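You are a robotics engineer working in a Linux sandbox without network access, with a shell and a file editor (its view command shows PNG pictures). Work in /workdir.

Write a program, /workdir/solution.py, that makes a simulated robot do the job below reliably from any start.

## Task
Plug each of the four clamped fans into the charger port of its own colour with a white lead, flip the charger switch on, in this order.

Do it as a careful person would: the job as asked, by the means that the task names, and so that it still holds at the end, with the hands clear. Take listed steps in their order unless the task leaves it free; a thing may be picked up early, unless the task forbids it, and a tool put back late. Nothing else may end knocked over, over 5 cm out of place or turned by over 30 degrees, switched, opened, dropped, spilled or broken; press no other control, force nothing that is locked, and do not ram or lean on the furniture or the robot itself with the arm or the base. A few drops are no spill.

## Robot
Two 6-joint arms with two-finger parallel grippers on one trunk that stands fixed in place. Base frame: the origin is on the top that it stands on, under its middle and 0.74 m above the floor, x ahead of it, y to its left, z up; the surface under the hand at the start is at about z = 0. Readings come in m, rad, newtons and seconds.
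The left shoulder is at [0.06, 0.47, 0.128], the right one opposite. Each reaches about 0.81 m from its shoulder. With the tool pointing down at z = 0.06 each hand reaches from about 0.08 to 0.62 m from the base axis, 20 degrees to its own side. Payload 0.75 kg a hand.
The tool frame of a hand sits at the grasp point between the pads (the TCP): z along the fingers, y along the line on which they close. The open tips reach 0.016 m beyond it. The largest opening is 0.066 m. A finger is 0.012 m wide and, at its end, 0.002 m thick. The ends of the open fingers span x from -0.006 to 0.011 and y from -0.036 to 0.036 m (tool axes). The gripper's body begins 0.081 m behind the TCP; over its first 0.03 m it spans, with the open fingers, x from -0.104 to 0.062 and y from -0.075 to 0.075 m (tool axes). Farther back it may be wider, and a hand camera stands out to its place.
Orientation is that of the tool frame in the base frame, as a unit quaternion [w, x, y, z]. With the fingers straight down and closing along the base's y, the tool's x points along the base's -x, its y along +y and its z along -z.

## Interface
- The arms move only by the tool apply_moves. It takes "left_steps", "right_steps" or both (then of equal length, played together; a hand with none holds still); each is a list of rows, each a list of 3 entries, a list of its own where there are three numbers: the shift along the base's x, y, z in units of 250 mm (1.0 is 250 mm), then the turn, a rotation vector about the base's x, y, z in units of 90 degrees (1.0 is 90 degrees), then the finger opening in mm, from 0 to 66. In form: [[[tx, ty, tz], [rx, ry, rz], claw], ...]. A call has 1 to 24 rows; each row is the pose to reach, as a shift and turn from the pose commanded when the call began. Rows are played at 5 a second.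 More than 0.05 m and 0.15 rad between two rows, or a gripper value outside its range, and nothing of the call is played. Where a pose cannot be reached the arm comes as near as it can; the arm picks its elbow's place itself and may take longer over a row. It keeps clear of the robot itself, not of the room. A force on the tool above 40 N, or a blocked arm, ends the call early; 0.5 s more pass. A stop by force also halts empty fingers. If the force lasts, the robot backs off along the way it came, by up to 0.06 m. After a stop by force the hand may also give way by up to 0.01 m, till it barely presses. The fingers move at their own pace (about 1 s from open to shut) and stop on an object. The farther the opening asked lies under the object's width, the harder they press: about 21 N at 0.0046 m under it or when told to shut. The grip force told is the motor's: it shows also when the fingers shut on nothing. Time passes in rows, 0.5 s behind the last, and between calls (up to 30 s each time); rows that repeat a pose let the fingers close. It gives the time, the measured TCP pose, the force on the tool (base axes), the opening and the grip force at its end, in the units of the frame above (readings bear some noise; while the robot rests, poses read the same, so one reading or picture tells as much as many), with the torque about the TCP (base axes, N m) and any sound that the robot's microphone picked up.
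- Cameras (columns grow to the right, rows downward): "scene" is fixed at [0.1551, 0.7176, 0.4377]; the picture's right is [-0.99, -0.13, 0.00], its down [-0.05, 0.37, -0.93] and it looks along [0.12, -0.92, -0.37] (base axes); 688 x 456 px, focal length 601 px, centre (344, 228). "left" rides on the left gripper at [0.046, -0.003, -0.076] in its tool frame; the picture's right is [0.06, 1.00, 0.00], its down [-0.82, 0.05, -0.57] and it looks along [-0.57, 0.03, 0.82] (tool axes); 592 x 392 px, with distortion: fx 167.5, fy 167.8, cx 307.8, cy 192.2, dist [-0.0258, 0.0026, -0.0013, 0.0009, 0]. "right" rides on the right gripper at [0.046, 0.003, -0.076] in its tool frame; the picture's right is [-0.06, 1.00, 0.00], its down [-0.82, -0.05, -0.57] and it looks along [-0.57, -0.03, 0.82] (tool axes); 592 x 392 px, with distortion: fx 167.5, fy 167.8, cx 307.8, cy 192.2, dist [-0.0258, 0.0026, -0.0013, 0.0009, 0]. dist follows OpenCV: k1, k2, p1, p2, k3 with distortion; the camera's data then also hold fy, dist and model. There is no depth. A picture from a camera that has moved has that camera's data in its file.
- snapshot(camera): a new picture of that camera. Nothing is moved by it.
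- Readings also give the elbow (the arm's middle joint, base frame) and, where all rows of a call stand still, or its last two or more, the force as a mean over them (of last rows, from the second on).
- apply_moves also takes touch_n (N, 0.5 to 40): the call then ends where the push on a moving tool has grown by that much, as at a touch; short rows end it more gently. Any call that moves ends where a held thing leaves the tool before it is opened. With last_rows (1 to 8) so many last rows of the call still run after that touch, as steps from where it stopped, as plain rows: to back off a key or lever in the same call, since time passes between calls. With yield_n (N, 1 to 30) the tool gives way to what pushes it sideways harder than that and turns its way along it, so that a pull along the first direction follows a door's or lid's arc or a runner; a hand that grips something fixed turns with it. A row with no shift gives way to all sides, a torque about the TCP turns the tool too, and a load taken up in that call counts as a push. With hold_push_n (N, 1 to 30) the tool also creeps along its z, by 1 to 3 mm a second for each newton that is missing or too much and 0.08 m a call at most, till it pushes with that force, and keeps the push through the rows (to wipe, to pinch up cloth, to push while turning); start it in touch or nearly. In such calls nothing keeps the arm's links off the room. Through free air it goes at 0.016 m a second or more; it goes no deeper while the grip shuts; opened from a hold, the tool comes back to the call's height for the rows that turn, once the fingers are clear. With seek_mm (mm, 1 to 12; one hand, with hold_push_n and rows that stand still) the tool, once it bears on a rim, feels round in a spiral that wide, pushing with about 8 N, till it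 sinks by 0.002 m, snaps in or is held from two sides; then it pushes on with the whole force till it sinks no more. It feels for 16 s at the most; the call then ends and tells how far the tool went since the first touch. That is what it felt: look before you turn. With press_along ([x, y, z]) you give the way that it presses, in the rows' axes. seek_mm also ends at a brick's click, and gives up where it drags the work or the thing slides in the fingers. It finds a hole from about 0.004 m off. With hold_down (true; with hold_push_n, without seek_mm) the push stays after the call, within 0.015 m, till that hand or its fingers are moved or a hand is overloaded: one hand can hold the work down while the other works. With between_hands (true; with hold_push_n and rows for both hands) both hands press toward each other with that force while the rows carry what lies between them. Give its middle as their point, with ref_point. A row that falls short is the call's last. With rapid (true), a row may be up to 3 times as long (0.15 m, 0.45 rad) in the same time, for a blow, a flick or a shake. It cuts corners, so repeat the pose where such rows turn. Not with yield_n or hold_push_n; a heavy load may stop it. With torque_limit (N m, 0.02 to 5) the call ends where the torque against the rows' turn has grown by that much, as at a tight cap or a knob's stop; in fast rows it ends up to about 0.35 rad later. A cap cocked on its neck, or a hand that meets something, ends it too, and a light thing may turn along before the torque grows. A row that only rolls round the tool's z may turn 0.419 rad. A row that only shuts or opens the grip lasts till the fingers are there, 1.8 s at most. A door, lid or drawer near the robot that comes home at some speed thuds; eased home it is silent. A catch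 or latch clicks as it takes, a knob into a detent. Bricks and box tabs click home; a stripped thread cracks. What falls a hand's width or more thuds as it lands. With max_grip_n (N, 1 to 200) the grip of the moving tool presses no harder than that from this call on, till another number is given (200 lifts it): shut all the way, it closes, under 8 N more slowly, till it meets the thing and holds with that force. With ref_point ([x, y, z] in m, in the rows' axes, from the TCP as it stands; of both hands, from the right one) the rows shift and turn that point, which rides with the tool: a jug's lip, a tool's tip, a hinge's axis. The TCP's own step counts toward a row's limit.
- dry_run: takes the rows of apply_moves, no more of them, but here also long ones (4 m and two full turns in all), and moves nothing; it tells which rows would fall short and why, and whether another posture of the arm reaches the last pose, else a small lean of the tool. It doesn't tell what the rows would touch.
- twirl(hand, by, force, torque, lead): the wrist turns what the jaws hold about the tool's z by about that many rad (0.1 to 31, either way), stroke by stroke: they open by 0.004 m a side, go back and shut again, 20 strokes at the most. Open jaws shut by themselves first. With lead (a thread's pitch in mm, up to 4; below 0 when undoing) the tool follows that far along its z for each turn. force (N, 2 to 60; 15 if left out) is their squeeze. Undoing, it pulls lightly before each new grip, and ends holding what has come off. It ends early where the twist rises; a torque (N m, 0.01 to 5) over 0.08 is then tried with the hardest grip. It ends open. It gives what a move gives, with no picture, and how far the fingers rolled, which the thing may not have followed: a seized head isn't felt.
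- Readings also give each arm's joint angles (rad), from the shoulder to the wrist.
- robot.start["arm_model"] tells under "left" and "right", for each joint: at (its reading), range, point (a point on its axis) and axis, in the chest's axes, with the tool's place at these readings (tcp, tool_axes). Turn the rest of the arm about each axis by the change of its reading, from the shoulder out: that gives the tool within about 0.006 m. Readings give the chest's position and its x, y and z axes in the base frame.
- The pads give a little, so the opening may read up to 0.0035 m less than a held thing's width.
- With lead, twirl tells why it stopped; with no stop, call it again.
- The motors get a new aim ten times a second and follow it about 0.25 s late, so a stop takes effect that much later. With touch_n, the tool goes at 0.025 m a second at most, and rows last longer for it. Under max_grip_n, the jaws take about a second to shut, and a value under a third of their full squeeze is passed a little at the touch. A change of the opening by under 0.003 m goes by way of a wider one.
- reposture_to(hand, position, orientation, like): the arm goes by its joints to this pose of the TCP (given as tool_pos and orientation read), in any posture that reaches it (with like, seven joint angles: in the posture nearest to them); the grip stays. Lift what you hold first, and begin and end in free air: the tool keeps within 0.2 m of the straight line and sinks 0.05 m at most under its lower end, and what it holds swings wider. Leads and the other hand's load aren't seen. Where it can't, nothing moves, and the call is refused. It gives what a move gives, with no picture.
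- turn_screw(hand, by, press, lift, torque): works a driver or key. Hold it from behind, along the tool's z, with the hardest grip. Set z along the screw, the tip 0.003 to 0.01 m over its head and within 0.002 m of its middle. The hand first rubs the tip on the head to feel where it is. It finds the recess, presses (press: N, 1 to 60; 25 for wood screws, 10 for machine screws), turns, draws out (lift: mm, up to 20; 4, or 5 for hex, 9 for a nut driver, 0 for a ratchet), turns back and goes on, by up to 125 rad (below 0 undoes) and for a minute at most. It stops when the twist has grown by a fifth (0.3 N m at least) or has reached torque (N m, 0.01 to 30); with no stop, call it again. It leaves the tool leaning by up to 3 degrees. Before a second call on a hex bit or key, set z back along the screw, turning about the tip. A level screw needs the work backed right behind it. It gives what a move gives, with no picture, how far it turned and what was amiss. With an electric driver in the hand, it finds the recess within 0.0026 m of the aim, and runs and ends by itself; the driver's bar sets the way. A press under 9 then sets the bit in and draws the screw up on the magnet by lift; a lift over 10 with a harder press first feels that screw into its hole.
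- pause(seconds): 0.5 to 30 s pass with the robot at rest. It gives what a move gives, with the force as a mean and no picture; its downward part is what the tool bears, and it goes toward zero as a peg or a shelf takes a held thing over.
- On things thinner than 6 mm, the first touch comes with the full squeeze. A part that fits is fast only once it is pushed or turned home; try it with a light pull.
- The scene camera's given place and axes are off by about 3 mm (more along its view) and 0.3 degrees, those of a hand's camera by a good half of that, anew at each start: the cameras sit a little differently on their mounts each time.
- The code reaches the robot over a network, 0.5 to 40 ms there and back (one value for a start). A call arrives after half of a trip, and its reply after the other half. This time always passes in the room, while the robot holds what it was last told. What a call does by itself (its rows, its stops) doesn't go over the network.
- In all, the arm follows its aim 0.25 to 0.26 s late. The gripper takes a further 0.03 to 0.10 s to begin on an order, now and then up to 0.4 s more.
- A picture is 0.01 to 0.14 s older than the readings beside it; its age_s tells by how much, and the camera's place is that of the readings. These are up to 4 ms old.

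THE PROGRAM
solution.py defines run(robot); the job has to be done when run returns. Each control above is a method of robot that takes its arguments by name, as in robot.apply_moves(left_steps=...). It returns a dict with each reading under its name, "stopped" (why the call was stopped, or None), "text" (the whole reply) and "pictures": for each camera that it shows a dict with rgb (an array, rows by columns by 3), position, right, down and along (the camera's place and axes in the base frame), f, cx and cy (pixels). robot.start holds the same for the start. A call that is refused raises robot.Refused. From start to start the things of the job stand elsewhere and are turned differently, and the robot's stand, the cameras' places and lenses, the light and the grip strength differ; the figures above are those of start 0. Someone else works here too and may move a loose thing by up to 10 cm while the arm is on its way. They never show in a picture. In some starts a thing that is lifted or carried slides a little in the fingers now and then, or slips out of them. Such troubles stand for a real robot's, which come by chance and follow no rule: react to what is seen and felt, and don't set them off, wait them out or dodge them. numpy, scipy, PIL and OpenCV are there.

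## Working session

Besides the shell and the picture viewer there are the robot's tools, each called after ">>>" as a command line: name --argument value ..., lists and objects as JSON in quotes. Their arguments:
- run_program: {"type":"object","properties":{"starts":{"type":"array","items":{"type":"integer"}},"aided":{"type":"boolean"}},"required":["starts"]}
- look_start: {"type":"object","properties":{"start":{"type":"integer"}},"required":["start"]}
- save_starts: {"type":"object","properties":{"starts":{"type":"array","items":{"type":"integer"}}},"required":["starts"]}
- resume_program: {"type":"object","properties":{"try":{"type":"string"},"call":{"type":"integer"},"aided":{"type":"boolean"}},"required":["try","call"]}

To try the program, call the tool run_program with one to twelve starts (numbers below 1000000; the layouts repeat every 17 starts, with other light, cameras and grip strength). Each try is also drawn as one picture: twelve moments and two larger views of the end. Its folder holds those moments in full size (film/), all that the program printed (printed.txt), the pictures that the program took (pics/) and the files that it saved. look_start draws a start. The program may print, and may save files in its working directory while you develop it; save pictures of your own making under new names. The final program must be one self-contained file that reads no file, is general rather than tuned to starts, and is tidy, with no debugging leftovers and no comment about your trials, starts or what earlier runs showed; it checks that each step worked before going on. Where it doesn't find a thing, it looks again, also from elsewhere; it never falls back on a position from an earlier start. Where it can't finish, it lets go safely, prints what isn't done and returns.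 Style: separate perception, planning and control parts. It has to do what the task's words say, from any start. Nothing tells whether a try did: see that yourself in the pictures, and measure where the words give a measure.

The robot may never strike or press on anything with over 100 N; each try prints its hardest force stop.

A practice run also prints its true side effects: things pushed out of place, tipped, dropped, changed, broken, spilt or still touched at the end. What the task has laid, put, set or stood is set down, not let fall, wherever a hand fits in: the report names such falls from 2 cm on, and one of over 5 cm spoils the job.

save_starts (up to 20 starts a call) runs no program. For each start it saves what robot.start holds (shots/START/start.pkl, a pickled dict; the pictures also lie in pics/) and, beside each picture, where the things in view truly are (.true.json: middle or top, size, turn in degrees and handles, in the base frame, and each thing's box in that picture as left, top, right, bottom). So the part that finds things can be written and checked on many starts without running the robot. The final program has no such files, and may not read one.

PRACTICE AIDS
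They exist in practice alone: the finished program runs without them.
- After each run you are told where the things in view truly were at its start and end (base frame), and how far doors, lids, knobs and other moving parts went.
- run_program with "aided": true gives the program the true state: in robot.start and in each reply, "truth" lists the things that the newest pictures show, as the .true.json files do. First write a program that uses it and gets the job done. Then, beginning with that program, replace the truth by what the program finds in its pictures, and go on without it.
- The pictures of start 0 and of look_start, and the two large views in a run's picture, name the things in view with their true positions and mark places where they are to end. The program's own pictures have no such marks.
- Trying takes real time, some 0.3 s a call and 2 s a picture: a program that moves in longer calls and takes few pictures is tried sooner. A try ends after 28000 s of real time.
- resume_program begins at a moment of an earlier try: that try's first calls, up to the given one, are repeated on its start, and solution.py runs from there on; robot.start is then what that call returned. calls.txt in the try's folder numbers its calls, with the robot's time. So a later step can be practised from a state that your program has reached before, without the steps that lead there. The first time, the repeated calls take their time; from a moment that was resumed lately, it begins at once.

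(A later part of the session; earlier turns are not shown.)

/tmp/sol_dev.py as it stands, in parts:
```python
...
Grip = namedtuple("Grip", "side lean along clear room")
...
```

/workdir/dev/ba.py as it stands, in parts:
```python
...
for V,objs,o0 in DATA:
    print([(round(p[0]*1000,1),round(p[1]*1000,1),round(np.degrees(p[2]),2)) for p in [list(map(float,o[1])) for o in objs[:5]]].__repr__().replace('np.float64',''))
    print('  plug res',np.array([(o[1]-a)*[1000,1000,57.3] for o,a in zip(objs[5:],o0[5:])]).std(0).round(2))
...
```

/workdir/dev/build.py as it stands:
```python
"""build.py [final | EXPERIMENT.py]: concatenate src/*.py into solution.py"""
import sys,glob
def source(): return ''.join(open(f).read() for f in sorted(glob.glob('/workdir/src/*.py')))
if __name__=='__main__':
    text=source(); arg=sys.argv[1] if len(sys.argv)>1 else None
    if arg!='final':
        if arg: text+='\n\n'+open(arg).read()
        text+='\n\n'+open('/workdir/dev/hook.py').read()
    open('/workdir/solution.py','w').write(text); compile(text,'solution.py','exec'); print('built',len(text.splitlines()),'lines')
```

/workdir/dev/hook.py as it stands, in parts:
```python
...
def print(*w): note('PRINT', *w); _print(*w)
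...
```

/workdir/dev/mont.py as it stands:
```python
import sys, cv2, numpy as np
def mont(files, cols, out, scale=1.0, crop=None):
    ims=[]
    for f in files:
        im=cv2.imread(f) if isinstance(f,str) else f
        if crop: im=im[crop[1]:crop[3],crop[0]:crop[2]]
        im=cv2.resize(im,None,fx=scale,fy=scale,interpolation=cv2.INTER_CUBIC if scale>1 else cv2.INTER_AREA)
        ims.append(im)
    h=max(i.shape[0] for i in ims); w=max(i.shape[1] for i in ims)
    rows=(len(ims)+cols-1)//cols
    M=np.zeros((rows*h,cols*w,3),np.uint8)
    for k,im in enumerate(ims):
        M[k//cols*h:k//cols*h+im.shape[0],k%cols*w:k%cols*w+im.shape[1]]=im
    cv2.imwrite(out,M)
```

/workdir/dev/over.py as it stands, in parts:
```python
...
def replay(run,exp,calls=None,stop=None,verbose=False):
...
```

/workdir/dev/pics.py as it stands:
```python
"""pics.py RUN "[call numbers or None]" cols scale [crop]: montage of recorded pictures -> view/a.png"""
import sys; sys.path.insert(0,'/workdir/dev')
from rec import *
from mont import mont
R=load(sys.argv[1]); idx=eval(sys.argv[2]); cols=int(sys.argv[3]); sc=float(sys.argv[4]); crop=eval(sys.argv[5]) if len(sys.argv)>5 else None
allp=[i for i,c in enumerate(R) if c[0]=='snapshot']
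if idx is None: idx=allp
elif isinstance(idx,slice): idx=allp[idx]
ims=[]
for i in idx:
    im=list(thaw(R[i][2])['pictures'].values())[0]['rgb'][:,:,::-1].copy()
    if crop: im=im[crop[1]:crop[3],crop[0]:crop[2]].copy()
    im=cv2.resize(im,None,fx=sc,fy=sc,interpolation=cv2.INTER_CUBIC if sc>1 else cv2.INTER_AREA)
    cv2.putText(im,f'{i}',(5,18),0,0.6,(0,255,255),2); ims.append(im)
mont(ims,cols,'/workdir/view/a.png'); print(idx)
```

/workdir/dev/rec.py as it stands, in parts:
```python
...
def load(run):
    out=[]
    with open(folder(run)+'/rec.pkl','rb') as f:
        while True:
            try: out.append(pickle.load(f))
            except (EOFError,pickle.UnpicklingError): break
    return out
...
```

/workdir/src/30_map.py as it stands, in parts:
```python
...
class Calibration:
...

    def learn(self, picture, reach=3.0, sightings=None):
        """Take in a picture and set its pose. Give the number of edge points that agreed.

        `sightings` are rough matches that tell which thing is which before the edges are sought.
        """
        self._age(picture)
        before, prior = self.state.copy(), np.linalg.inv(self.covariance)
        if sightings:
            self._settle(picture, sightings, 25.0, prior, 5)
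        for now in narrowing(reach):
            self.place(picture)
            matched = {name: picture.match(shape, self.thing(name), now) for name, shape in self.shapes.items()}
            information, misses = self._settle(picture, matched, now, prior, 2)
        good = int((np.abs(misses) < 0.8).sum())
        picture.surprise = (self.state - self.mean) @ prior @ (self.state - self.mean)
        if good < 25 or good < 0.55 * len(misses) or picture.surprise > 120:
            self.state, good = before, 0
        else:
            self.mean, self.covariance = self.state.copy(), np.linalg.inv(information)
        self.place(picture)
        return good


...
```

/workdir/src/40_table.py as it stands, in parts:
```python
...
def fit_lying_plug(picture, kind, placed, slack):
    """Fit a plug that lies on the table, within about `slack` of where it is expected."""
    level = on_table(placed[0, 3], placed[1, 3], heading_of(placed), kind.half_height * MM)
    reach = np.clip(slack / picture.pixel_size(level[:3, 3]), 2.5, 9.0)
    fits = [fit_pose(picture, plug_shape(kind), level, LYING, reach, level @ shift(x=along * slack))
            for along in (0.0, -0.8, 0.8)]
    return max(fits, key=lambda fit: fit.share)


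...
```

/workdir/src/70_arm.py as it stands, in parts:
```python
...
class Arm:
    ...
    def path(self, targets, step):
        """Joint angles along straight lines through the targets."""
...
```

View /workdir/runs/010_start0/film.png

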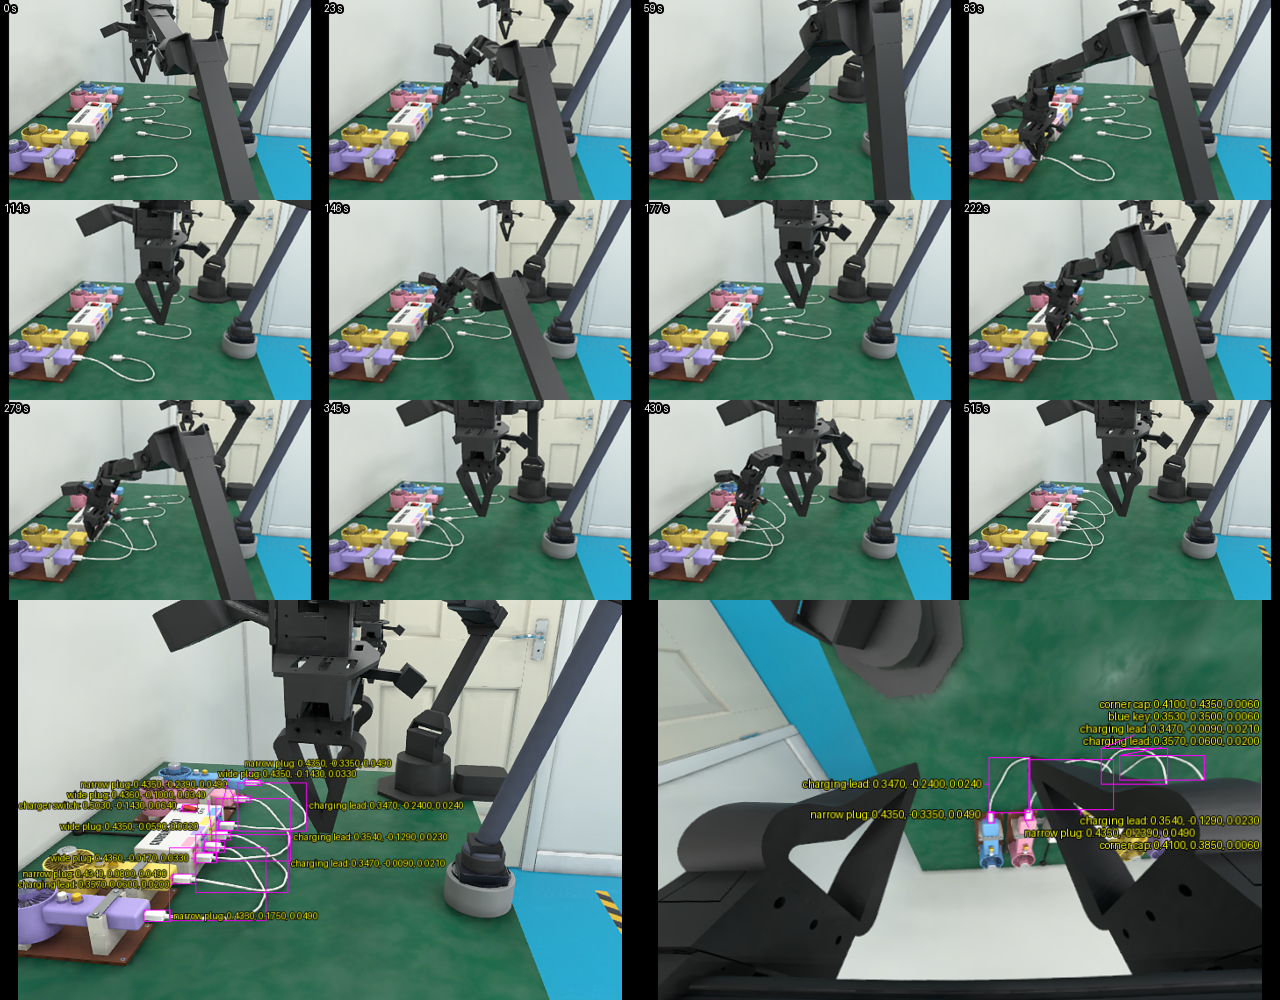

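```bash
cd /workdir && cut -c1-260 runs/010_start0/log.txt | sed 's/np.float64//g' | head -150
```

```text
27 survey [(None, [], {'n': ([0.33, 0.185], 17, 0.95), 'w': ([0.357, 0.098], 17, 0.92)}), (None, [], {'n': ([0.321, -0.053], -5, 0.94), 'w': ([0.313, -0.142], -6, 0.86)}), (None, [], {'n': ([0.364, -0.39], 23, 0.94), 'w': ([0.328, -0.307], 24, 0.95)}), (None, 
27 STEP purple narrow Grip(side='left', lean=(0.20943951023931956), along=-3, clear=1.3, room=4.5) None
30  fit 0.95 [ 0.6  0.1 -0.1 30.7 22.6 -6.3]
30  grip 0.0 Grip(side='left', lean=(0.20943951023931956), along=-3, clear=1.3, room=4.5)
32  fit 0.96 [-0.1  0.1 -0.1  5.2  4.6  1.1]
35  down [-0.2  0.   0.2] [-0.4 -0.6  3.1]
36  shut 0.0121 [-0.3  1.5  3.3]
37  held 0.87 [ 1.1  0.2 -0.1  4.8 -3.3  0.4] 74
38  carried 0.0121 [-2.1  1.3  1.2] None
40  held 0.9 [  0.3  -0.    0.   -1.6 -65.3  -2.1] 287
43  held 0.78 [-0.1 -0.  -0.2 -3.2 13.  -3.1] 235
45  aim [-1.4  0.6  0.5]
46   push 4.0 0.7 2.2 False
47   push 7.0 2.6 4.9 False
48   push 10.0 3.2 7.0 False
49   push 13.0 4.8 12.1 False
50   push 16.0 8.0 12.4 True
67 survey [('purple', ['narrow'], {'w': ([0.36, 0.099], 4, 0.91)}), (None, [], {'n': ([0.321, -0.053], -5, 0.94), 'w': ([0.313, -0.143], -6, 0.86)}), (None, [], {'n': ([0.364, -0.39], 23, 0.93), 'w': ([0.328, -0.307], 24, 0.96)}), (None, [], {'n': ([0.432, -0.
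67 STEP purple wide Grip(side='left', lean=(0.6108652381980153), along=-3, clear=1.3, room=4.5) None
70  fit 0.94 [-0.1  0.6  0.1 18.7 34.2 -0.6]
70  grip 1.6 Grip(side='left', lean=(0.6108652381980153), along=-3, clear=1.3, room=4.5)
72  fit 0.93 [ 0.   0.2 -0.   5.2  5.6  4.1]
75  down [-0.3 -1.1  0.4] [-1.3 -2.1  5.2]
76  shut 0.0161 [-2.5  4.3  4.3]
77  held 0.86 [ 1.   0.6 -0.1  8.  -0.8 -8.3] 120
78  carried 0.0161 [ 0.2 -1.6  3.1] None
80  held 0.9 [ 0.2  0.  -0.2 -3.1  7.2  4.5] 292
83  held 0.89 [  0.2   0.   -0.1   0.6 -13.4  -0.4] 340
85  aim [-2.  -0.4  0.3]
86   push 4.0 1.1 0.8 False
87   push 7.0 1.6 3.0 False
88   push 10.0 1.9 1.9 False
89   push 13.0 3.4 6.9 False
90   push 16.0 5.1 9.5 False
91   push 19.0 6.7 7.0 False
92   push 22.0 9.6 6.0 True
105 survey [('purple', ['wide', 'narrow'], {}), (None, [], {'n': ([0.321, -0.053], -5, 0.94), 'w': ([0.313, -0.143], -4, 0.86)}), (None, [], {'n': ([0.364, -0.39], 23, 0.93), 'w': ([0.328, -0.307], 24, 0.96)}), (None, [], {'n': ([0.432, -0.234], 26, 0.91), 'w'
105 STEP yellow narrow Grip(side='left', lean=(0.3490658503988659), along=-3, clear=1.3, room=4.5) None
108  fit 0.96 [ -0.    0.5   0.2 -25.7  21.8  -4.6]
108  grip 0.21 Grip(side='left', lean=(0.3490658503988659), along=-3, clear=1.3, room=4.5)
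110  fit 0.96 [-0.4 -0.1 -0.   6.7  8.6  0.1]
113  down [-1.2  1.3 -1.8] [-1.4  2.8  2. ]
114  shut 0.012 [-3.8 12.2  1.3]
115  held 0.82 [ 0.2 -1.5 -0.7 -5.8  3.3 -4.9] 84
116  carried 0.012 [-1.5  3.6  2. ] None
118  held 0.84 [ 1.4 -0.  -0.3  0.3 39.2 -3.5] 360
121  held 0.83 [  0.5   0.    0.2   1.  -66.4  -0.5] 415
123  aim [-1.7 -0.4 -0.9]
124   push 4.0 0.9 1.5 False
125   push 7.0 2.0 3.5 False
126   push 10.0 2.3 10.7 False
127   push 13.0 2.6 15.8 False
130  held 0.77 [ -0.1   0.    0.1  -1.1 -15.9  16.3] 339
133  held 0.8 [-0.2 -0.   0.1 -1.8 12.7 -7.2] 391
135  aim [-1.4  1.4 -0.6]
136  aim [-1.2  0.2 -0.1]
137   push 4.0 0.3 -0.1 False
138   push 7.0 1.8 0.4 False
139   push 10.0 2.7 7.6 False
140   push 13.0 2.8 11.2 False
141   push 16.0 2.8 17.4 False
144  held 0.77 [  0.    0.1   0.2   0.  -30.9  11.2] 340
147  held 0.79 [-2.  -0.  -0.6 -2.6 31.7 -4.9] 377
149  aim [-0.8 -1.3 -1.4]
150  aim [-0.9 -0.9 -1.5]
151  aim [-1.5  0.2 -1.5]
152   push 4.0 0.4 15.2 False
153   push 7.0 1.0 18.1 False
156  held 0.85 [ 1.6  0.   0.  -1.3 53.1 -0.7] 375
159  held 0.82 [ 0.1 -0.   0.  -1.   6.1 -4.2] 419
161  aim [-0.9 -1.5  1.8]
162  aim [-2.3  1.4  0.9]
163  aim [-1.1  0.   1.9]
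164   push 4.0 1.6 1.0 False
165   push 7.0 2.0 5.6 False
166   push 10.0 2.1 12.1 False
167   push 13.0 2.1 15.8 False
170  held 0.86 [-0.  -0.   0.  -0.6  4.6 -0.7] 360
173  held 0.84 [  0.2   0.    0.4   0.7 -68.1   1.5] 410
175  aim [-1.5  2.3 -0. ]
176   push 4.0 1.2 2.2 False
177   push 7.0 2.2 3.6 False
178   push 10.0 3.2 5.8 False
179   push 13.0 4.7 10.7 False
180   push 16.0 7.1 9.9 True
193 survey [('purple', ['wide', 'narrow'], {}), ('yellow', ['narrow'], {'w': ([0.321, -0.135], -65, 0.88)}), (None, [], {'n': ([0.364, -0.39], 24, 0.93), 'w': ([0.328, -0.307], 24, 0.95)}), (None, [], {'n': ([0.432, -0.234], 26, 0.91), 'w': ([0.393, -0.153], 2
193 STEP yellow wide Grip(side='right', lean=(0.20943951023931956), along=-3, clear=1.3, room=4.5) None
195  fit 0.95 [ 0.2 -0.5 -0.1 79.1 22.8  7.5]
195  grip 0.0 Grip(side='right', lean=(0.20943951023931956), along=-3, clear=1.3, room=4.5)
197  fit 0.95 [ 0.2  0.  -0.1  2.9  9.3  2.6]
200  down [ 0.7 -0.6 -0.1] [0.8 1.7 3.5]
201  shut 0.0162 [-1.5 -2.2  4. ]
202  held 0.87 [  1.3  -0.8   0.1   8.1 -11.3 -10.9] 146
203  carried 0.016 [1.9 1.  3.3] None
205  held 0.82 [-0.   0.1 -0.1  0.3 -9.1 -5.7] 278
208  held 0.82 [  0.1   0.    0.2  -0.4 -55.8   3.1] 311
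210  aim [-1.9  0.2 -0.3]
211   push 4.0 1.4 7.2 False
212   push 7.0 2.5 10.5 False
213   push 10.0 4.6 14.7 False
214   push 13.0 6.3 14.8 False
215   push 16.0 9.1 17.2 True
227 survey [('purple', ['wide', 'narrow'], {}), ('yellow', ['wide', 'narrow'], {}), (None, [], {'n': ([0.364, -0.39], 23, 0.95), 'w': ([0.328, -0.307], 24, 0.95)}), (None, [], {'n': ([0.432, -0.234], 26, 0.89), 'w': ([0.393, -0.153], 26, 0.93)})]
227 STEP pink narrow Grip(side='right', lean=(0.20943951023931956), along=-3, clear=1.3, room=4.5) None
229  fit 0.95 [  0.1  -0.1   0.1 -35.9  13.7  -9.4]
229  grip 0.0 Grip(side='right', lean=(0.20943951023931956), along=-3, clear=1.3, room=4.5)
231  fit 0.96 [ 0.2  0.1 -0.1  9.7 10.4 -1.5]
234  down [ 0.1 -0.1  1. ] [-0.4 -1.6  1.7]
235  shut 0.012 [1.9 1.5 6.9]
236  held 0.86 [ -0.1   0.4  -0.1 -13.7   4.4 -11.8] 235
237  carried 0.012 [1.4 0.8 2.9] None
239  held 0.89 [ 0.  -0.1 -0.1 -0.4  3.3 -0.6] 276
242  held 0.85 [-0.1  0.  -0.1  0.4 28.9  1.1] 304
244  aim [-0.6 -0.6  0.4]
245   push 4.0 0.6 1.2 False
246   push 7.0 2.0 6.0 False
247   push 10.0 3.7 9.0 False
248   push 13.0 7.3 10.4 True
260 survey [('purple', ['wide', 'narrow'], {}), ('yellow', ['wide', 'narrow'], {}), (None, [], {'n': ([0.364, -0.39], 23, 0.95), 'w': ([0.328, -0.307], 23, 0.94)}), ('pink', ['narrow'], {'w': ([0.393, -0.152], 20, 0.91)})]
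260 STEP pink wide Grip(side='right', lean=(0.3490658503988659), along=-3, clear=1.3, room=4.5) None
262  fit 0.86 [-0.   0.7  0.1 11.   7.8 -2.6]
262  grip 0.21 Grip(side='right', lean=(0.3490658503988659), along=-3, clear=1.3, room=4.5)
264  fit 0.84 [-0.1 -0.   0.   9.8 20.2  6. ]
267  down [-0.7 -0.4 -0.5] [-3.7 -4.   0.4]
268  shut 0.0161 [-4.4 -6.   0.8]
269  held 0.89 [ 0.5  0.4 -0.2  9.9 10.3 -1. ] 168
270  carried 0.0161 [1.2 2.6 2.8] None
272  held 0.88 [  0.4  -0.    0.   -3.1 -45.2  -3.1] 322
275  held 0.91 [ 0.  -0.  -0.1 -3.9 -2.9 -1.2] 321
277  aim [-1.1  0.6  0.1]
278   push 4.0 1.3 4.7 False
279   push 7.0 3.1 8.8 False
280   push 10.0 4.1 11.1 False
281   push 13.0 4.8 13.7 False
282   push 16.0 7.5 11.6 False
283   push 19.0 9.6 16.3 True
291 survey [('purple', ['wide', 'narrow'], {}), ('yellow', ['wide', 'narrow'], {}), (None, [], {'n': ([0.364, -0.39], 23, 0.94), 'w': ([0.328, -0.307], 24, 0.96)}), ('pink', ['wide', 'narrow'], {})]
291 STEP blue wide Grip(side='right', lean=(0.20943951023931956), along=-3, clear=1.3, room=4.5) None
293  fit 0.96 [ -0.    0.3   0.  -55.6  32.7  -8.6]
293  grip 0.0 Grip(side='right', lean=(0.20943951023931956), along=-3, clear=1.3, room=4.5)
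295  fit 0.89 [ 0.1 -0.   0.2  4.2 12.4 -1.8]
298  down [-0.9 -1.8 -0.3] [-4.7 -3.4  1.1]
299  shut 0.0158 [-3.1 -2.5  3.3]
300  held 0.89 [  0.4   1.3  -0.3   1.6 -11.2   3.9] 62
301  carried 0.0158 [1.4 1.  3.8] None
303  held 0.8 [ 0.1 -0.  -0.2 -2.  -6.6  0.6] 238
306  held 0.89 [-0.  -0.  -0.1 -2.4  8.8  0.2] 293
308  aim [-1.2 -0.   0.6]
309   push 4.0 1.1 1.2 False
310   push 7.0 2.9 4.2 False
```

```bash
cd /workdir && cat > dev/lg.sh <<'E'
#!/bin/bash
# lg.sh RUN [from] [to]: compact log
sed -e 's/np.float64//g' -e "s/Grip(side=//; s/lean=(\([0-9.]\{4\}\)[0-9]*)/\1/; s/along=//; s/clear=//; s/room=//" -e "s/[][()',]//g" /workdir/runs/$1/log.txt | awk -v a=${2:-0} -v b=${3:-99999} '$1+0>=a && $1+0<=b' | awk '{ if ($2=="push") {printf "%s", (p? " |":$1" push") " "$4"/"$5 ($6=="True"?" SNAP":""); p=1} else { if(p) print ""; p=0; print } } END{print ""}' | tr -s ' ' | cut -c1-${W:-230}
E
chmod +x dev/lg.sh; dev/lg.sh 010_start1 | grep -v -e " fit" -e " held" -e " grip"
```

```text
27 survey None {n: 0.341 -0.386 13 0.95 w: 0.321 -0.298 14 0.85} None {n: 0.354 0.041 -31 0.93 w: 0.308 -0.036 -32 0.81} None {n: 0.35 -0.252 -31 0.84 w: 0.397 -0.175 -31 0.94} None {n: 0.368 -0.026 -7 0.83 w: 0.357 -0.115 -9 0.93
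27 STEP pink narrow right 0.20 -3 1.3 4.5 None
34 down -1.5 -0.5 -0.4 -3.8 -3.2 1.5
35 shut 0.0122 -2.3 -1.2 3. 
37 carried 0.0122 1.1 1.9 4.6 None
44 aim -1.8 -0.2 -0.4
45 push 0.5/8.2 | 1.8/13.9 | 4.4/15.9 | 5.9/14.0 SNAP
65 survey None {n: 0.341 -0.386 13 0.95 w: 0.321 -0.298 14 0.86} None {n: 0.354 0.041 -30 0.93 w: 0.308 -0.036 -32 0.84} pink narrow {w: 0.399 -0.178 -7 0.93} None {n: 0.368 -0.026 -7 0.83 w: 0.357 -0.115 -9 0.94}
65 STEP pink wide right 0.20 -3 1.3 4.5 None
73 down -1.1 0.7 -0.3 -6.2 -6. -0.6
74 shut 0.016 -4.6 -5.4 1.2
76 carried 0.016 1.8 2.6 2.6 None
83 aim -0.8 -0.8 -0.3
84 push 0.9/1.1 | 2.4/1.8 | 3.6/5.4 | 3.9/3.2 | 6.6/8.9 | 9.2/8.6 SNAP
106 survey None {n: 0.342 -0.386 13 0.95 w: 0.321 -0.298 14 0.85} None {n: 0.354 0.041 -30 0.93 w: 0.308 -0.036 -32 0.84} pink wide narrow {} None {n: 0.368 -0.026 -7 0.83 w: 0.357 -0.115 -9 0.85}
106 STEP blue narrow right 0.20 -3 1.3 4.5 None
114 down -0.1 0.5 -1.3 1.1 0.5 3.1
115 shut 0.0116 1.3 1.1 9. 
117 carried 0.0116 -2.2 -0.3 3.4 None
124 aim -0.7 -0.3 -0.5
125 push 1.7/1.3 | 3.6/5.1 | 6.7/7.7 SNAP
144 survey blue narrow {w: 0.322 -0.298 22 0.89} None {n: 0.354 0.041 -31 0.93 w: 0.308 -0.036 -32 0.85} pink wide narrow {} None {n: 0.368 -0.026 -7 0.84 w: 0.357 -0.115 -9 0.86}
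144 STEP blue wide right 0.20 -3 1.3 4.5 None
152 down 0.8 0.4 1. -1. -2.2 2.8
153 shut 0.0163 -3. -2.4 1.7
155 carried 0.0163 2. 1.4 3.2 None
162 aim -2.3 0.1 0. 
163 push 1.3/2.0 | 2.7/6.6 | 4.5/5.9 | 6.0/9.0 | 8.7/11.5 SNAP
180 survey blue wide narrow {} None {n: 0.354 0.041 -31 0.93 w: 0.308 -0.036 -32 0.83} pink wide narrow {} None {n: 0.368 -0.026 -7 0.84 w: 0.358 -0.115 -9 0.85}
180 STEP yellow wide right 0.20 -3 1.3 4.5 None
188 down -1.4 -1. -0.2 -4.3 -6.5 1.3
189 shut 0.0162 -5.2 -7.2 0.4
191 carried 0.0162 1.2 1.6 2.8 None
198 aim -1.4 -0.3 0.3
199 push 1.2/2.3 | 3.4/5.7 | 4.0/7.5 | 5.5/10.8 | 8.9/9.6 SNAP
216 survey blue wide narrow {} None {n: 0.354 0.041 -31 0.94 w: 0.307 -0.036 -30 0.86} pink wide narrow {} yellow wide {n: 0.368 -0.025 -13 0.81}
216 STEP yellow narrow left 0.61 -3 1.3 4.5 None
223 down 0.2 1.1 -1. -2.7 4.5 1.8
224 shut 0.0122 -2.2 4.1 2.8
226 carried 0.0122 4.1 -7.7 -0.9 stopped in row 20 left hand: the force on the tool passed its limit at 46 N the readings are from after the stop; the commanded pose is now the measured one
226 PRINT Trying again: carrying the narrow plug ended early: stopped in row 20 left hand: the force on the tool passed its limit at 46 N the readings are from after the stop; the commanded pose is now the measured one
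239 survey blue wide narrow {} None {n: 0.354 0.04 -31 0.92 w: 0.324 -0.034 -31 0.82} pink wide narrow {} yellow wide {}
252 survey blue wide narrow {} None {n: 0.354 0.042 -31 0.9 w: 0.324 -0.034 -31 0.88} pink wide narrow {} yellow wide {}
265 survey blue wide narrow {} None {n: 0.355 0.041 -31 0.92 w: 0.324 -0.035 -30 0.83} pink wide narrow {} yellow wide {}
265 STEP purple narrow left 0.20 -3 1.3 4.5 None
273 down 0.1 -0.6 -0.1 -0.4 0.1 3.4
274 shut 0.0119 -0.8 1.6 5. 
276 carried 0.0119 -1.8 2.8 1.4 None
283 aim -0.8 0.2 0.1
284 push 1.2/3.7 | 1.5/6.1 | 3.2/10.1 | 7.1/11.5 SNAP
300 survey blue wide narrow {} purple narrow {w: 0.327 -0.033 -43 0.87} pink wide narrow {} yellow wide {}
313 survey blue wide narrow {} purple narrow {w: 0.327 -0.033 -43 0.91} pink wide narrow {} yellow wide {}
326 survey blue wide narrow {} purple narrow {w: 0.327 -0.034 -43 0.85} pink wide narrow {} yellow wide {}
326 STEP purple wide right 0.20 -3 1.3 4.5 None
333 down -0.2 -0.4 -0.6 0.6 1.9 2.1
334 shut 0.0161 -0.9 -3.5 3.4
336 carried 0.0161 1.4 1. 4. None
343 aim -1.4 0. 0.8
344 push 0.8/1.8 | 1.9/3.1 | 3.6/5.3 | 4.7/9.3 | 7.6/9.4 | 9.4/14.4 SNAP
362 survey blue wide narrow {} purple wide narrow {} pink wide narrow {} yellow wide {n: 0.43 0.035 19 0.82}
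362 STEP yellow narrow left 0.61 -3 1.3 4.5 None
369 down 0.3 -0.3 0.3 -4.9 8.4 1.7
370 shut 0.012 -4. 7.3 1. 
372 carried 0.012 -2.2 4. 2.7 stopped in row 13 left hand: the force on the tool passed its limit at 42 N the readings are from after the stop; the commanded pose is now the measured one
372 PRINT Trying again: carrying the narrow plug ended early: stopped in row 13 left hand: the force on the tool passed its limit at 42 N the readings are from after the stop; the commanded pose is now the measured one
385 survey blue wide narrow {} purple wide narrow {} pink wide narrow {} yellow wide {}
398 survey blue wide narrow {} purple wide narrow {} pink wide narrow {} yellow wide {}
411 survey blue wide narrow {} purple wide narrow {} pink wide narrow {} yellow wide {}
411 PRINT Traceback most recent call last:
 File "solution.py" line 1625 in run
 try: _innerr
 ~~~~~~^^^
 File "solution.py" line 1591 in run
 job.connect_fans
 ~~~~~~~~~~~~~~~~^^
 File "solution.py" line 1578 in connect_fans
 raise Trouble"no plug lies where it can be taken"
<run_path>.Trouble: no plug lies where it can be taken

411 PRINT calls 411 real s 660 cpu 111
```

View /workdir/runs/010_start1/film.png

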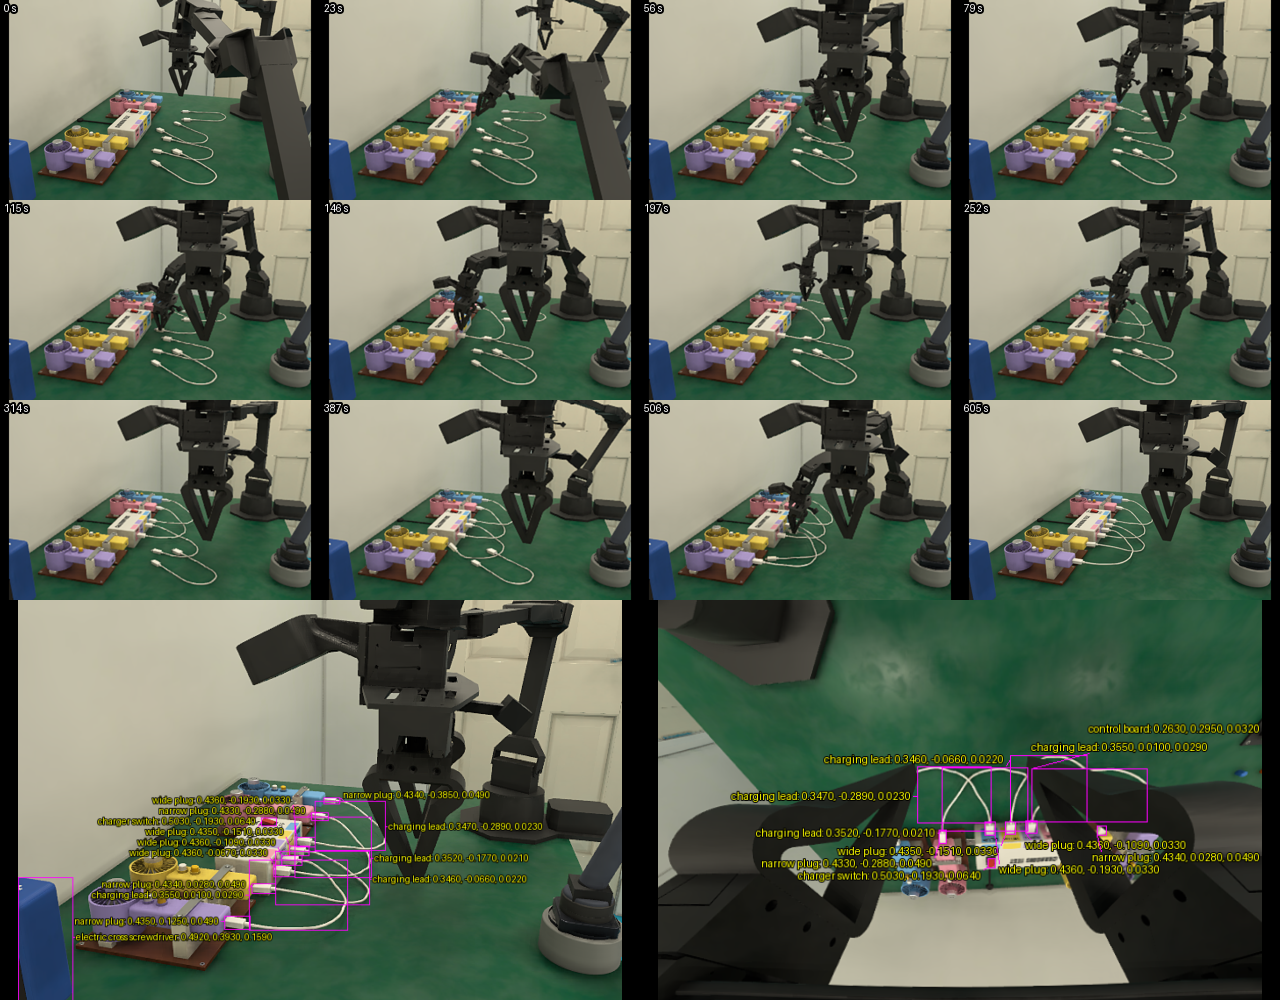

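```bash
cd /workdir && cat dev/joints.py; python3 - <<'E'
import sys; sys.path.insert(0,'dev')
from rec import *
R=load('010_start1')
for i in (224,226,227,228,229,370,372,373,374,375):
    n,k,r=R[i]
    print(i,n,{a:(len(b) if 'steps' in a else b) for a,b in k.items()})
    if i in (226,372):
        for row in k['left_steps']: print('   ',(np.array(row[0])*250).round(1),(np.array(row[1])*90).round(1),row[2])
    print('  ',r.get('left_tool_pos'),r.get('left_joint angles'),r.get('left_contact_force'),r.get('left_width'),r.get('time_s'))
print(R[226][2]['text']); print(R[372][2]['text'])
E
```

```text
"""joints.py RUN side [from to]: per call change of aim, change of joints, offset (mrad)"""
import sys; sys.path.insert(0,'/workdir/dev')
from rec import *
g=module(); globals().update({k:v for k,v in g.items() if k!='__name__'})
def series(run,sd):
    R=load(run); st=R[0][2]
    K=Kinematics(st['arm_model'][sd],pose(nearest_rotation(np.array(st['chest axes']).T),st['chest position']))
    q=read_joints(st,sd,K); aim=q.copy(); out=[]
    for n,(nm,kw,o) in enumerate(R):
        if nm!='apply_moves' or sd+'_steps' not in kw or 'refused' in o: continue
        T=K.forward(aim); aims=[aim]
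        for s in kw[sd+'_steps']:
            aims.append(K.solve(pose(rotation(np.array(s[1])*np.pi/2)@T[:3,:3],T[:3,3]+np.array(s[0])*.25),aims[-1])[0])
        q2=read_joints(o,sd,K); out.append((n,np.array(aims),q,q2,o,kw)); q=q2; aim=aims[-1] if not o['stopped'] else q2
    return K,out
if __name__=='__main__':
    K,S=series(sys.argv[1],sys.argv[2]); a,b=(int(sys.argv[3]),int(sys.argv[4])) if len(sys.argv)>3 else (0,9999)
    f=lambda v:' '.join(f'{x*1000:6.1f}' for x in v)
    for n,A,q,q2,o,kw in S:
        if a<=n<=b: print(f'{n:3d} {len(A)-1:2d} daim',f(A[-1]-A[0]),'| dq',f(q2-q),'| e',f(q2-A[-1]))
224 apply_moves {'left_steps': 1}
   [0.3627, -0.0186, 0.017] [1.169, 0.691, 0.0, 1.353, -0.627, 0.841, 1.342] [-2.2, 4.1, 2.8] 0.0122 334.2
226 apply_moves {'left_steps': 21}
    [ 1.9 -2.5 18.9] [-1.5 -0.9 -0.1] 0.0
    [ 1.8 -2.4 22.9] [-1.5 -0.9 -0.1] 0.0
    [ 1.7 -2.4 27. ] [-1.5 -0.9 -0.1] 0.0
    [ 1.2 -2.2 40.4] [-1.5 -0.8 -0.2] 0.0
    [ 0.8 -2.1 53.9] [-1.5 -0.8 -0.3] 0.0
    [ 0.4 -1.9 67.4] [-1.5 -0.7 -0.4] 0.0
    [-9.4  0.1 63.5] [-0.9 -0.7 -0.5] 0.0
    [-7.9 15.2 63.2] [-0.8 -0.9  3.1] 0.0
    [-8.2 29.2 62.9] [-0.8 -1.1  6.5] 0.0
    [-8.6 43.1 62.6] [-0.8 -1.3  9.9] 0.0
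    [-9.  57.1 62.4] [-0.8 -1.4 13.3] 0.0
    [ 6.8 53.9 48.4] [-0.1 -0.8 12.8] 0.0
    [22.7 54.  48.4] [-0.2 -0.8 12.8] 0.0
    [38.6 54.2 48.3] [-0.3 -0.8 12.7] 0.0
    [54.4 54.4 48.3] [-0.3 -0.8 12.7] 0.0
    [69.9 56.2 48. ] [-0.  -0.7 12.9] 0.0
    [85.6 56.3 47.9] [-0.1 -0.7 12.8] 0.0
    [101.3  56.4  47.8] [-0.2 -0.6 12.7] 0.0
    [117.   56.6  47.6] [-0.3 -0.6 12.6] 0.0
    [116.6  58.1  40. ] [-0.  -0.7 12.6] 0.0
    [116.6  58.1  40. ] [-0.  -0.7 12.6] 0.0
   [0.4368, 0.0252, 0.0469] [1.014, 0.712, 0.0, 1.187, -0.524, 1.019, 1.257] [4.1, -7.7, -0.9] 0.0122 339.1
227 apply_moves {'left_steps': 2}
   [0.4375, 0.0249, 0.0492] [1.014, 0.71, 0.0, 1.18, -0.522, 1.028, 1.253] [-3.3, 3.7, -2.9] 0.0122 340.1
228 apply_moves {'left_steps': 1}
   [0.4375, 0.0247, 0.0496] [1.014, 0.71, 0.0, 1.178, -0.522, 1.028, 1.253] [0.2, -0.2, -1.6] 0.0211 341.0
229 apply_moves {'left_steps': 6}
   [0.4384, 0.0221, 0.0866] [1.016, 0.677, 0.0, 1.114, -0.499, 1.107, 1.208] [0.1, 0.0, -4.4] 0.021 342.7
370 apply_moves {'left_steps': 1}
   [0.4221, 0.0356, 0.0154] [1.065, 0.819, 0.0, 1.11, -0.604, 1.197, 1.637] [-4.0, 7.3, 1.0] 0.012 549.6
372 apply_moves {'left_steps': 14}
    [ 2.3 -4.8 24.9] [-2.1 -1.   0.2] 0.0
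    [ 2.2 -4.8 28.9] [-2.1 -1.   0.2] 0.0
    [-16.3  -4.2  27.6] [-1.6 -1.1 -0.1] 0.0
    [-32.8  -3.   29.5] [-1.2 -1.   0.1] 0.0
    [-32.6  -6.4  45.8] [-2.  -0.8 -0.1] 0.0
    [-32.8  -6.4  59.2] [-2.  -0.8 -0.2] 0.0
    [-33.   -6.4  72.6] [-2.  -0.8 -0.3] 0.0
    [-12.2  -2.6  49.4] [-0.2 -0.2 -4. ] 0.0
    [ 5.1 -2.9 48.7] [-0.7 -0.  -7.5] 0.0
    [23.5 -2.8 48.9] [ -1.1  -0.2 -11.1] 0.0
    [41.9 -2.7 49. ] [ -1.5  -0.4 -14.8] 0.0
    [60.3 -2.6 49.3] [ -1.8  -0.5 -18.4] 0.0
    [59.4  0.7 41.4] [ -1.1  -0.4 -18.3] 0.0
    [59.4  0.7 41.4] [ -1.1  -0.4 -18.3] 0.0
   [0.4359, 0.0337, 0.057] [1.019, 0.721, 0.0, 1.133, -0.527, 1.134, 1.318] [-2.2, 4.0, 2.7] 0.012 552.9
373 apply_moves {'left_steps': 2}
   [0.4357, 0.0337, 0.0574] [1.018, 0.724, 0.0, 1.122, -0.522, 1.145, 1.319] [-5.7, 10.6, -7.8] 0.012 553.8
374 apply_moves {'left_steps': 1}
   [0.4356, 0.0328, 0.0589] [1.021, 0.724, 0.0, 1.119, -0.527, 1.147, 1.325] [-4.1, 4.1, -1.5] 0.0208 554.7
375 apply_moves {'left_steps': 6}
   [0.4381, 0.03, 0.0881] [1.019, 0.71, 0.0, 1.044, -0.508, 1.223, 1.283] [-0.7, 0.0, -5.0] 0.0211 556.5
time_s: 339.1
left_tool_pos: [0.4368, 0.0252, 0.0469]
left_orientation: [0.259, -0.007, 0.966, 0.001]
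left_contact_force: [4.1, -7.7, -0.9]
left_ft_torque: [0.11, 0.13, 0.1]
left_width: 0.0122
left_gripper_force: 20.9
left_joint angles: [1.014, 0.712, 0.0, 1.187, -0.524, 1.019, 1.257]
left_elbow: [0.1852, 0.2634, 0.3156]
right_tool_pos: [0.1981, -0.3579, 0.2845]
right_orientation: [0.035, 0.019, 0.999, 0.017]
right_contact_force: [1.8, 0.0, 3.1]
right_ft_torque: [-0.11, 0.1, 0.03]
right_width: 0.0661
right_gripper_force: 0.1
right_joint angles: [0.707, -0.625, 0.0, 1.936, -0.023, 1.756, 0.738]
right_elbow: [-0.0368, -0.5538, 0.4081]
left joints allow a turn about the tool's z of: [4.189, -1.745]
chest position: [-0.0001, 0.0, 0.1278]
chest axes: [[1.0, -0.0001, 0.0], [0.0001, 1.0, 0.0], [0.0, 0.0, 1.0]]
stops so far: 1, the hardest at 46 N
stopped in row 20 (left hand): the force on the tool passed its limit at 46 N (the readings are from after the stop); the commanded pose is now the measured one
time_s: 552.9
left_tool_pos: [0.4359, 0.0337, 0.057]
left_orientation: [0.254, -0.053, 0.965, 0.027]
left_contact_force: [-2.2, 4.0, 2.7]
left_ft_torque: [-0.12, -0.04, -0.11]
left_width: 0.012
left_gripper_force: 21.3
left_joint angles: [1.019, 0.721, 0.0, 1.133, -0.527, 1.134, 1.318]
left_elbow: [0.1849, 0.2624, 0.3161]
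right_tool_pos: [0.1989, -0.3579, 0.2808]
right_orientation: [0.033, 0.019, 0.999, 0.014]
right_contact_force: [1.6, 0.6, 2.1]
right_ft_torque: [-0.09, 0.15, 0.03]
right_width: 0.0662
right_gripper_force: 0.1
right_joint angles: [0.705, -0.621, 0.0, 1.944, -0.023, 1.749, 0.738]
right_elbow: [-0.0352, -0.5518, 0.4064]
left joints allow a turn about the tool's z of: [4.363, -1.745]
chest position: [-0.0002, 0.0, 0.1278]
chest axes: [[1.0, -0.0001, 0.0001], [0.0001, 1.0, 0.0], [-0.0001, 0.0, 1.0]]
heard: snap
stops so far: 2, the hardest at 46 N
stopped in row 13 (left hand): the force on the tool passed its limit at 42 N (the readings are from after the stop); the commanded pose is now the measured one
```

```bash
cd /workdir && export OMP_NUM_THREADS=1 OPENBLAS_NUM_THREADS=1 && python3 - <<'E'
import sys; sys.path.insert(0,'dev')
from over import *
g,shots=replay('010_start1','-',stop=27)
for n,p in shots.items():
    print(n,p.side,getattr(p,'good',None),list(getattr(p,'sightings',{})),{k:(T[:2,3].round(3).tolist(),round(np.degrees(g['heading_of'](T)),1)) for k,(sh,T) in p.things.items() if k in('charger','yellow')})
E
python3 dev/pics.py 010_start1 "slice(0,6)" 3 0.75
```

```text
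end
3 right 452 ['charger', 'pink', 'purple', 'yellow', 'blue'] {'charger': ([0.443, -0.117], np.float64(0.6)), 'yellow': ([0.531, 0.046], np.float64(-1.3))}
5 right 489 ['charger', 'pink', 'yellow', 'blue'] {'charger': ([0.44, -0.122], np.float64(0.2)), 'yellow': ([0.529, 0.04], np.float64(-2.6))}
7 right 512 ['charger', 'pink', 'purple', 'yellow', 'blue'] {'charger': ([0.44, -0.122], np.float64(0.3)), 'yellow': ([0.528, 0.04], np.float64(-2.5))}
10 left 383 ['charger', 'purple', 'yellow', 'blue'] {'charger': ([0.446, -0.126], np.float64(-0.3)), 'yellow': ([0.536, 0.034], np.float64(-1.6))}
12 left 409 ['purple', 'yellow'] {'charger': ([0.444, -0.126], np.float64(0.1)), 'yellow': ([0.534, 0.035], np.float64(-0.5))}
14 left 540 ['charger', 'pink', 'purple', 'yellow', 'blue'] {'charger': ([0.445, -0.127], np.float64(-0.1)), 'yellow': ([0.535, 0.034], np.float64(-1.3))}
16 left 94 [] {'charger': ([0.445, -0.127], np.float64(-0.1)), 'yellow': ([0.536, 0.033], np.float64(-1.2))}
18 left 281 [] {'charger': ([0.445, -0.127], np.float64(-0.1)), 'yellow': ([0.536, 0.033], np.float64(-0.6))}
21 right 183 [] {'charger': ([0.445, -0.127], np.float64(-0.1)), 'yellow': ([0.536, 0.033], np.float64(-0.6))}
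23 right 324 [] {'charger': ([0.445, -0.127], np.float64(-0.1)), 'yellow': ([0.536, 0.033], np.float64(-0.6))}
25 right 316 [] {'charger': ([0.445, -0.127], np.float64(-0.1)), 'yellow': ([0.536, 0.033], np.float64(-0.3))}
27 right 268 [] {'charger': ([0.445, -0.127], np.float64(-0.1)), 'yellow': ([0.536, 0.033], np.float64(-0.3))}
[3, 5, 7, 10, 12, 14]
```

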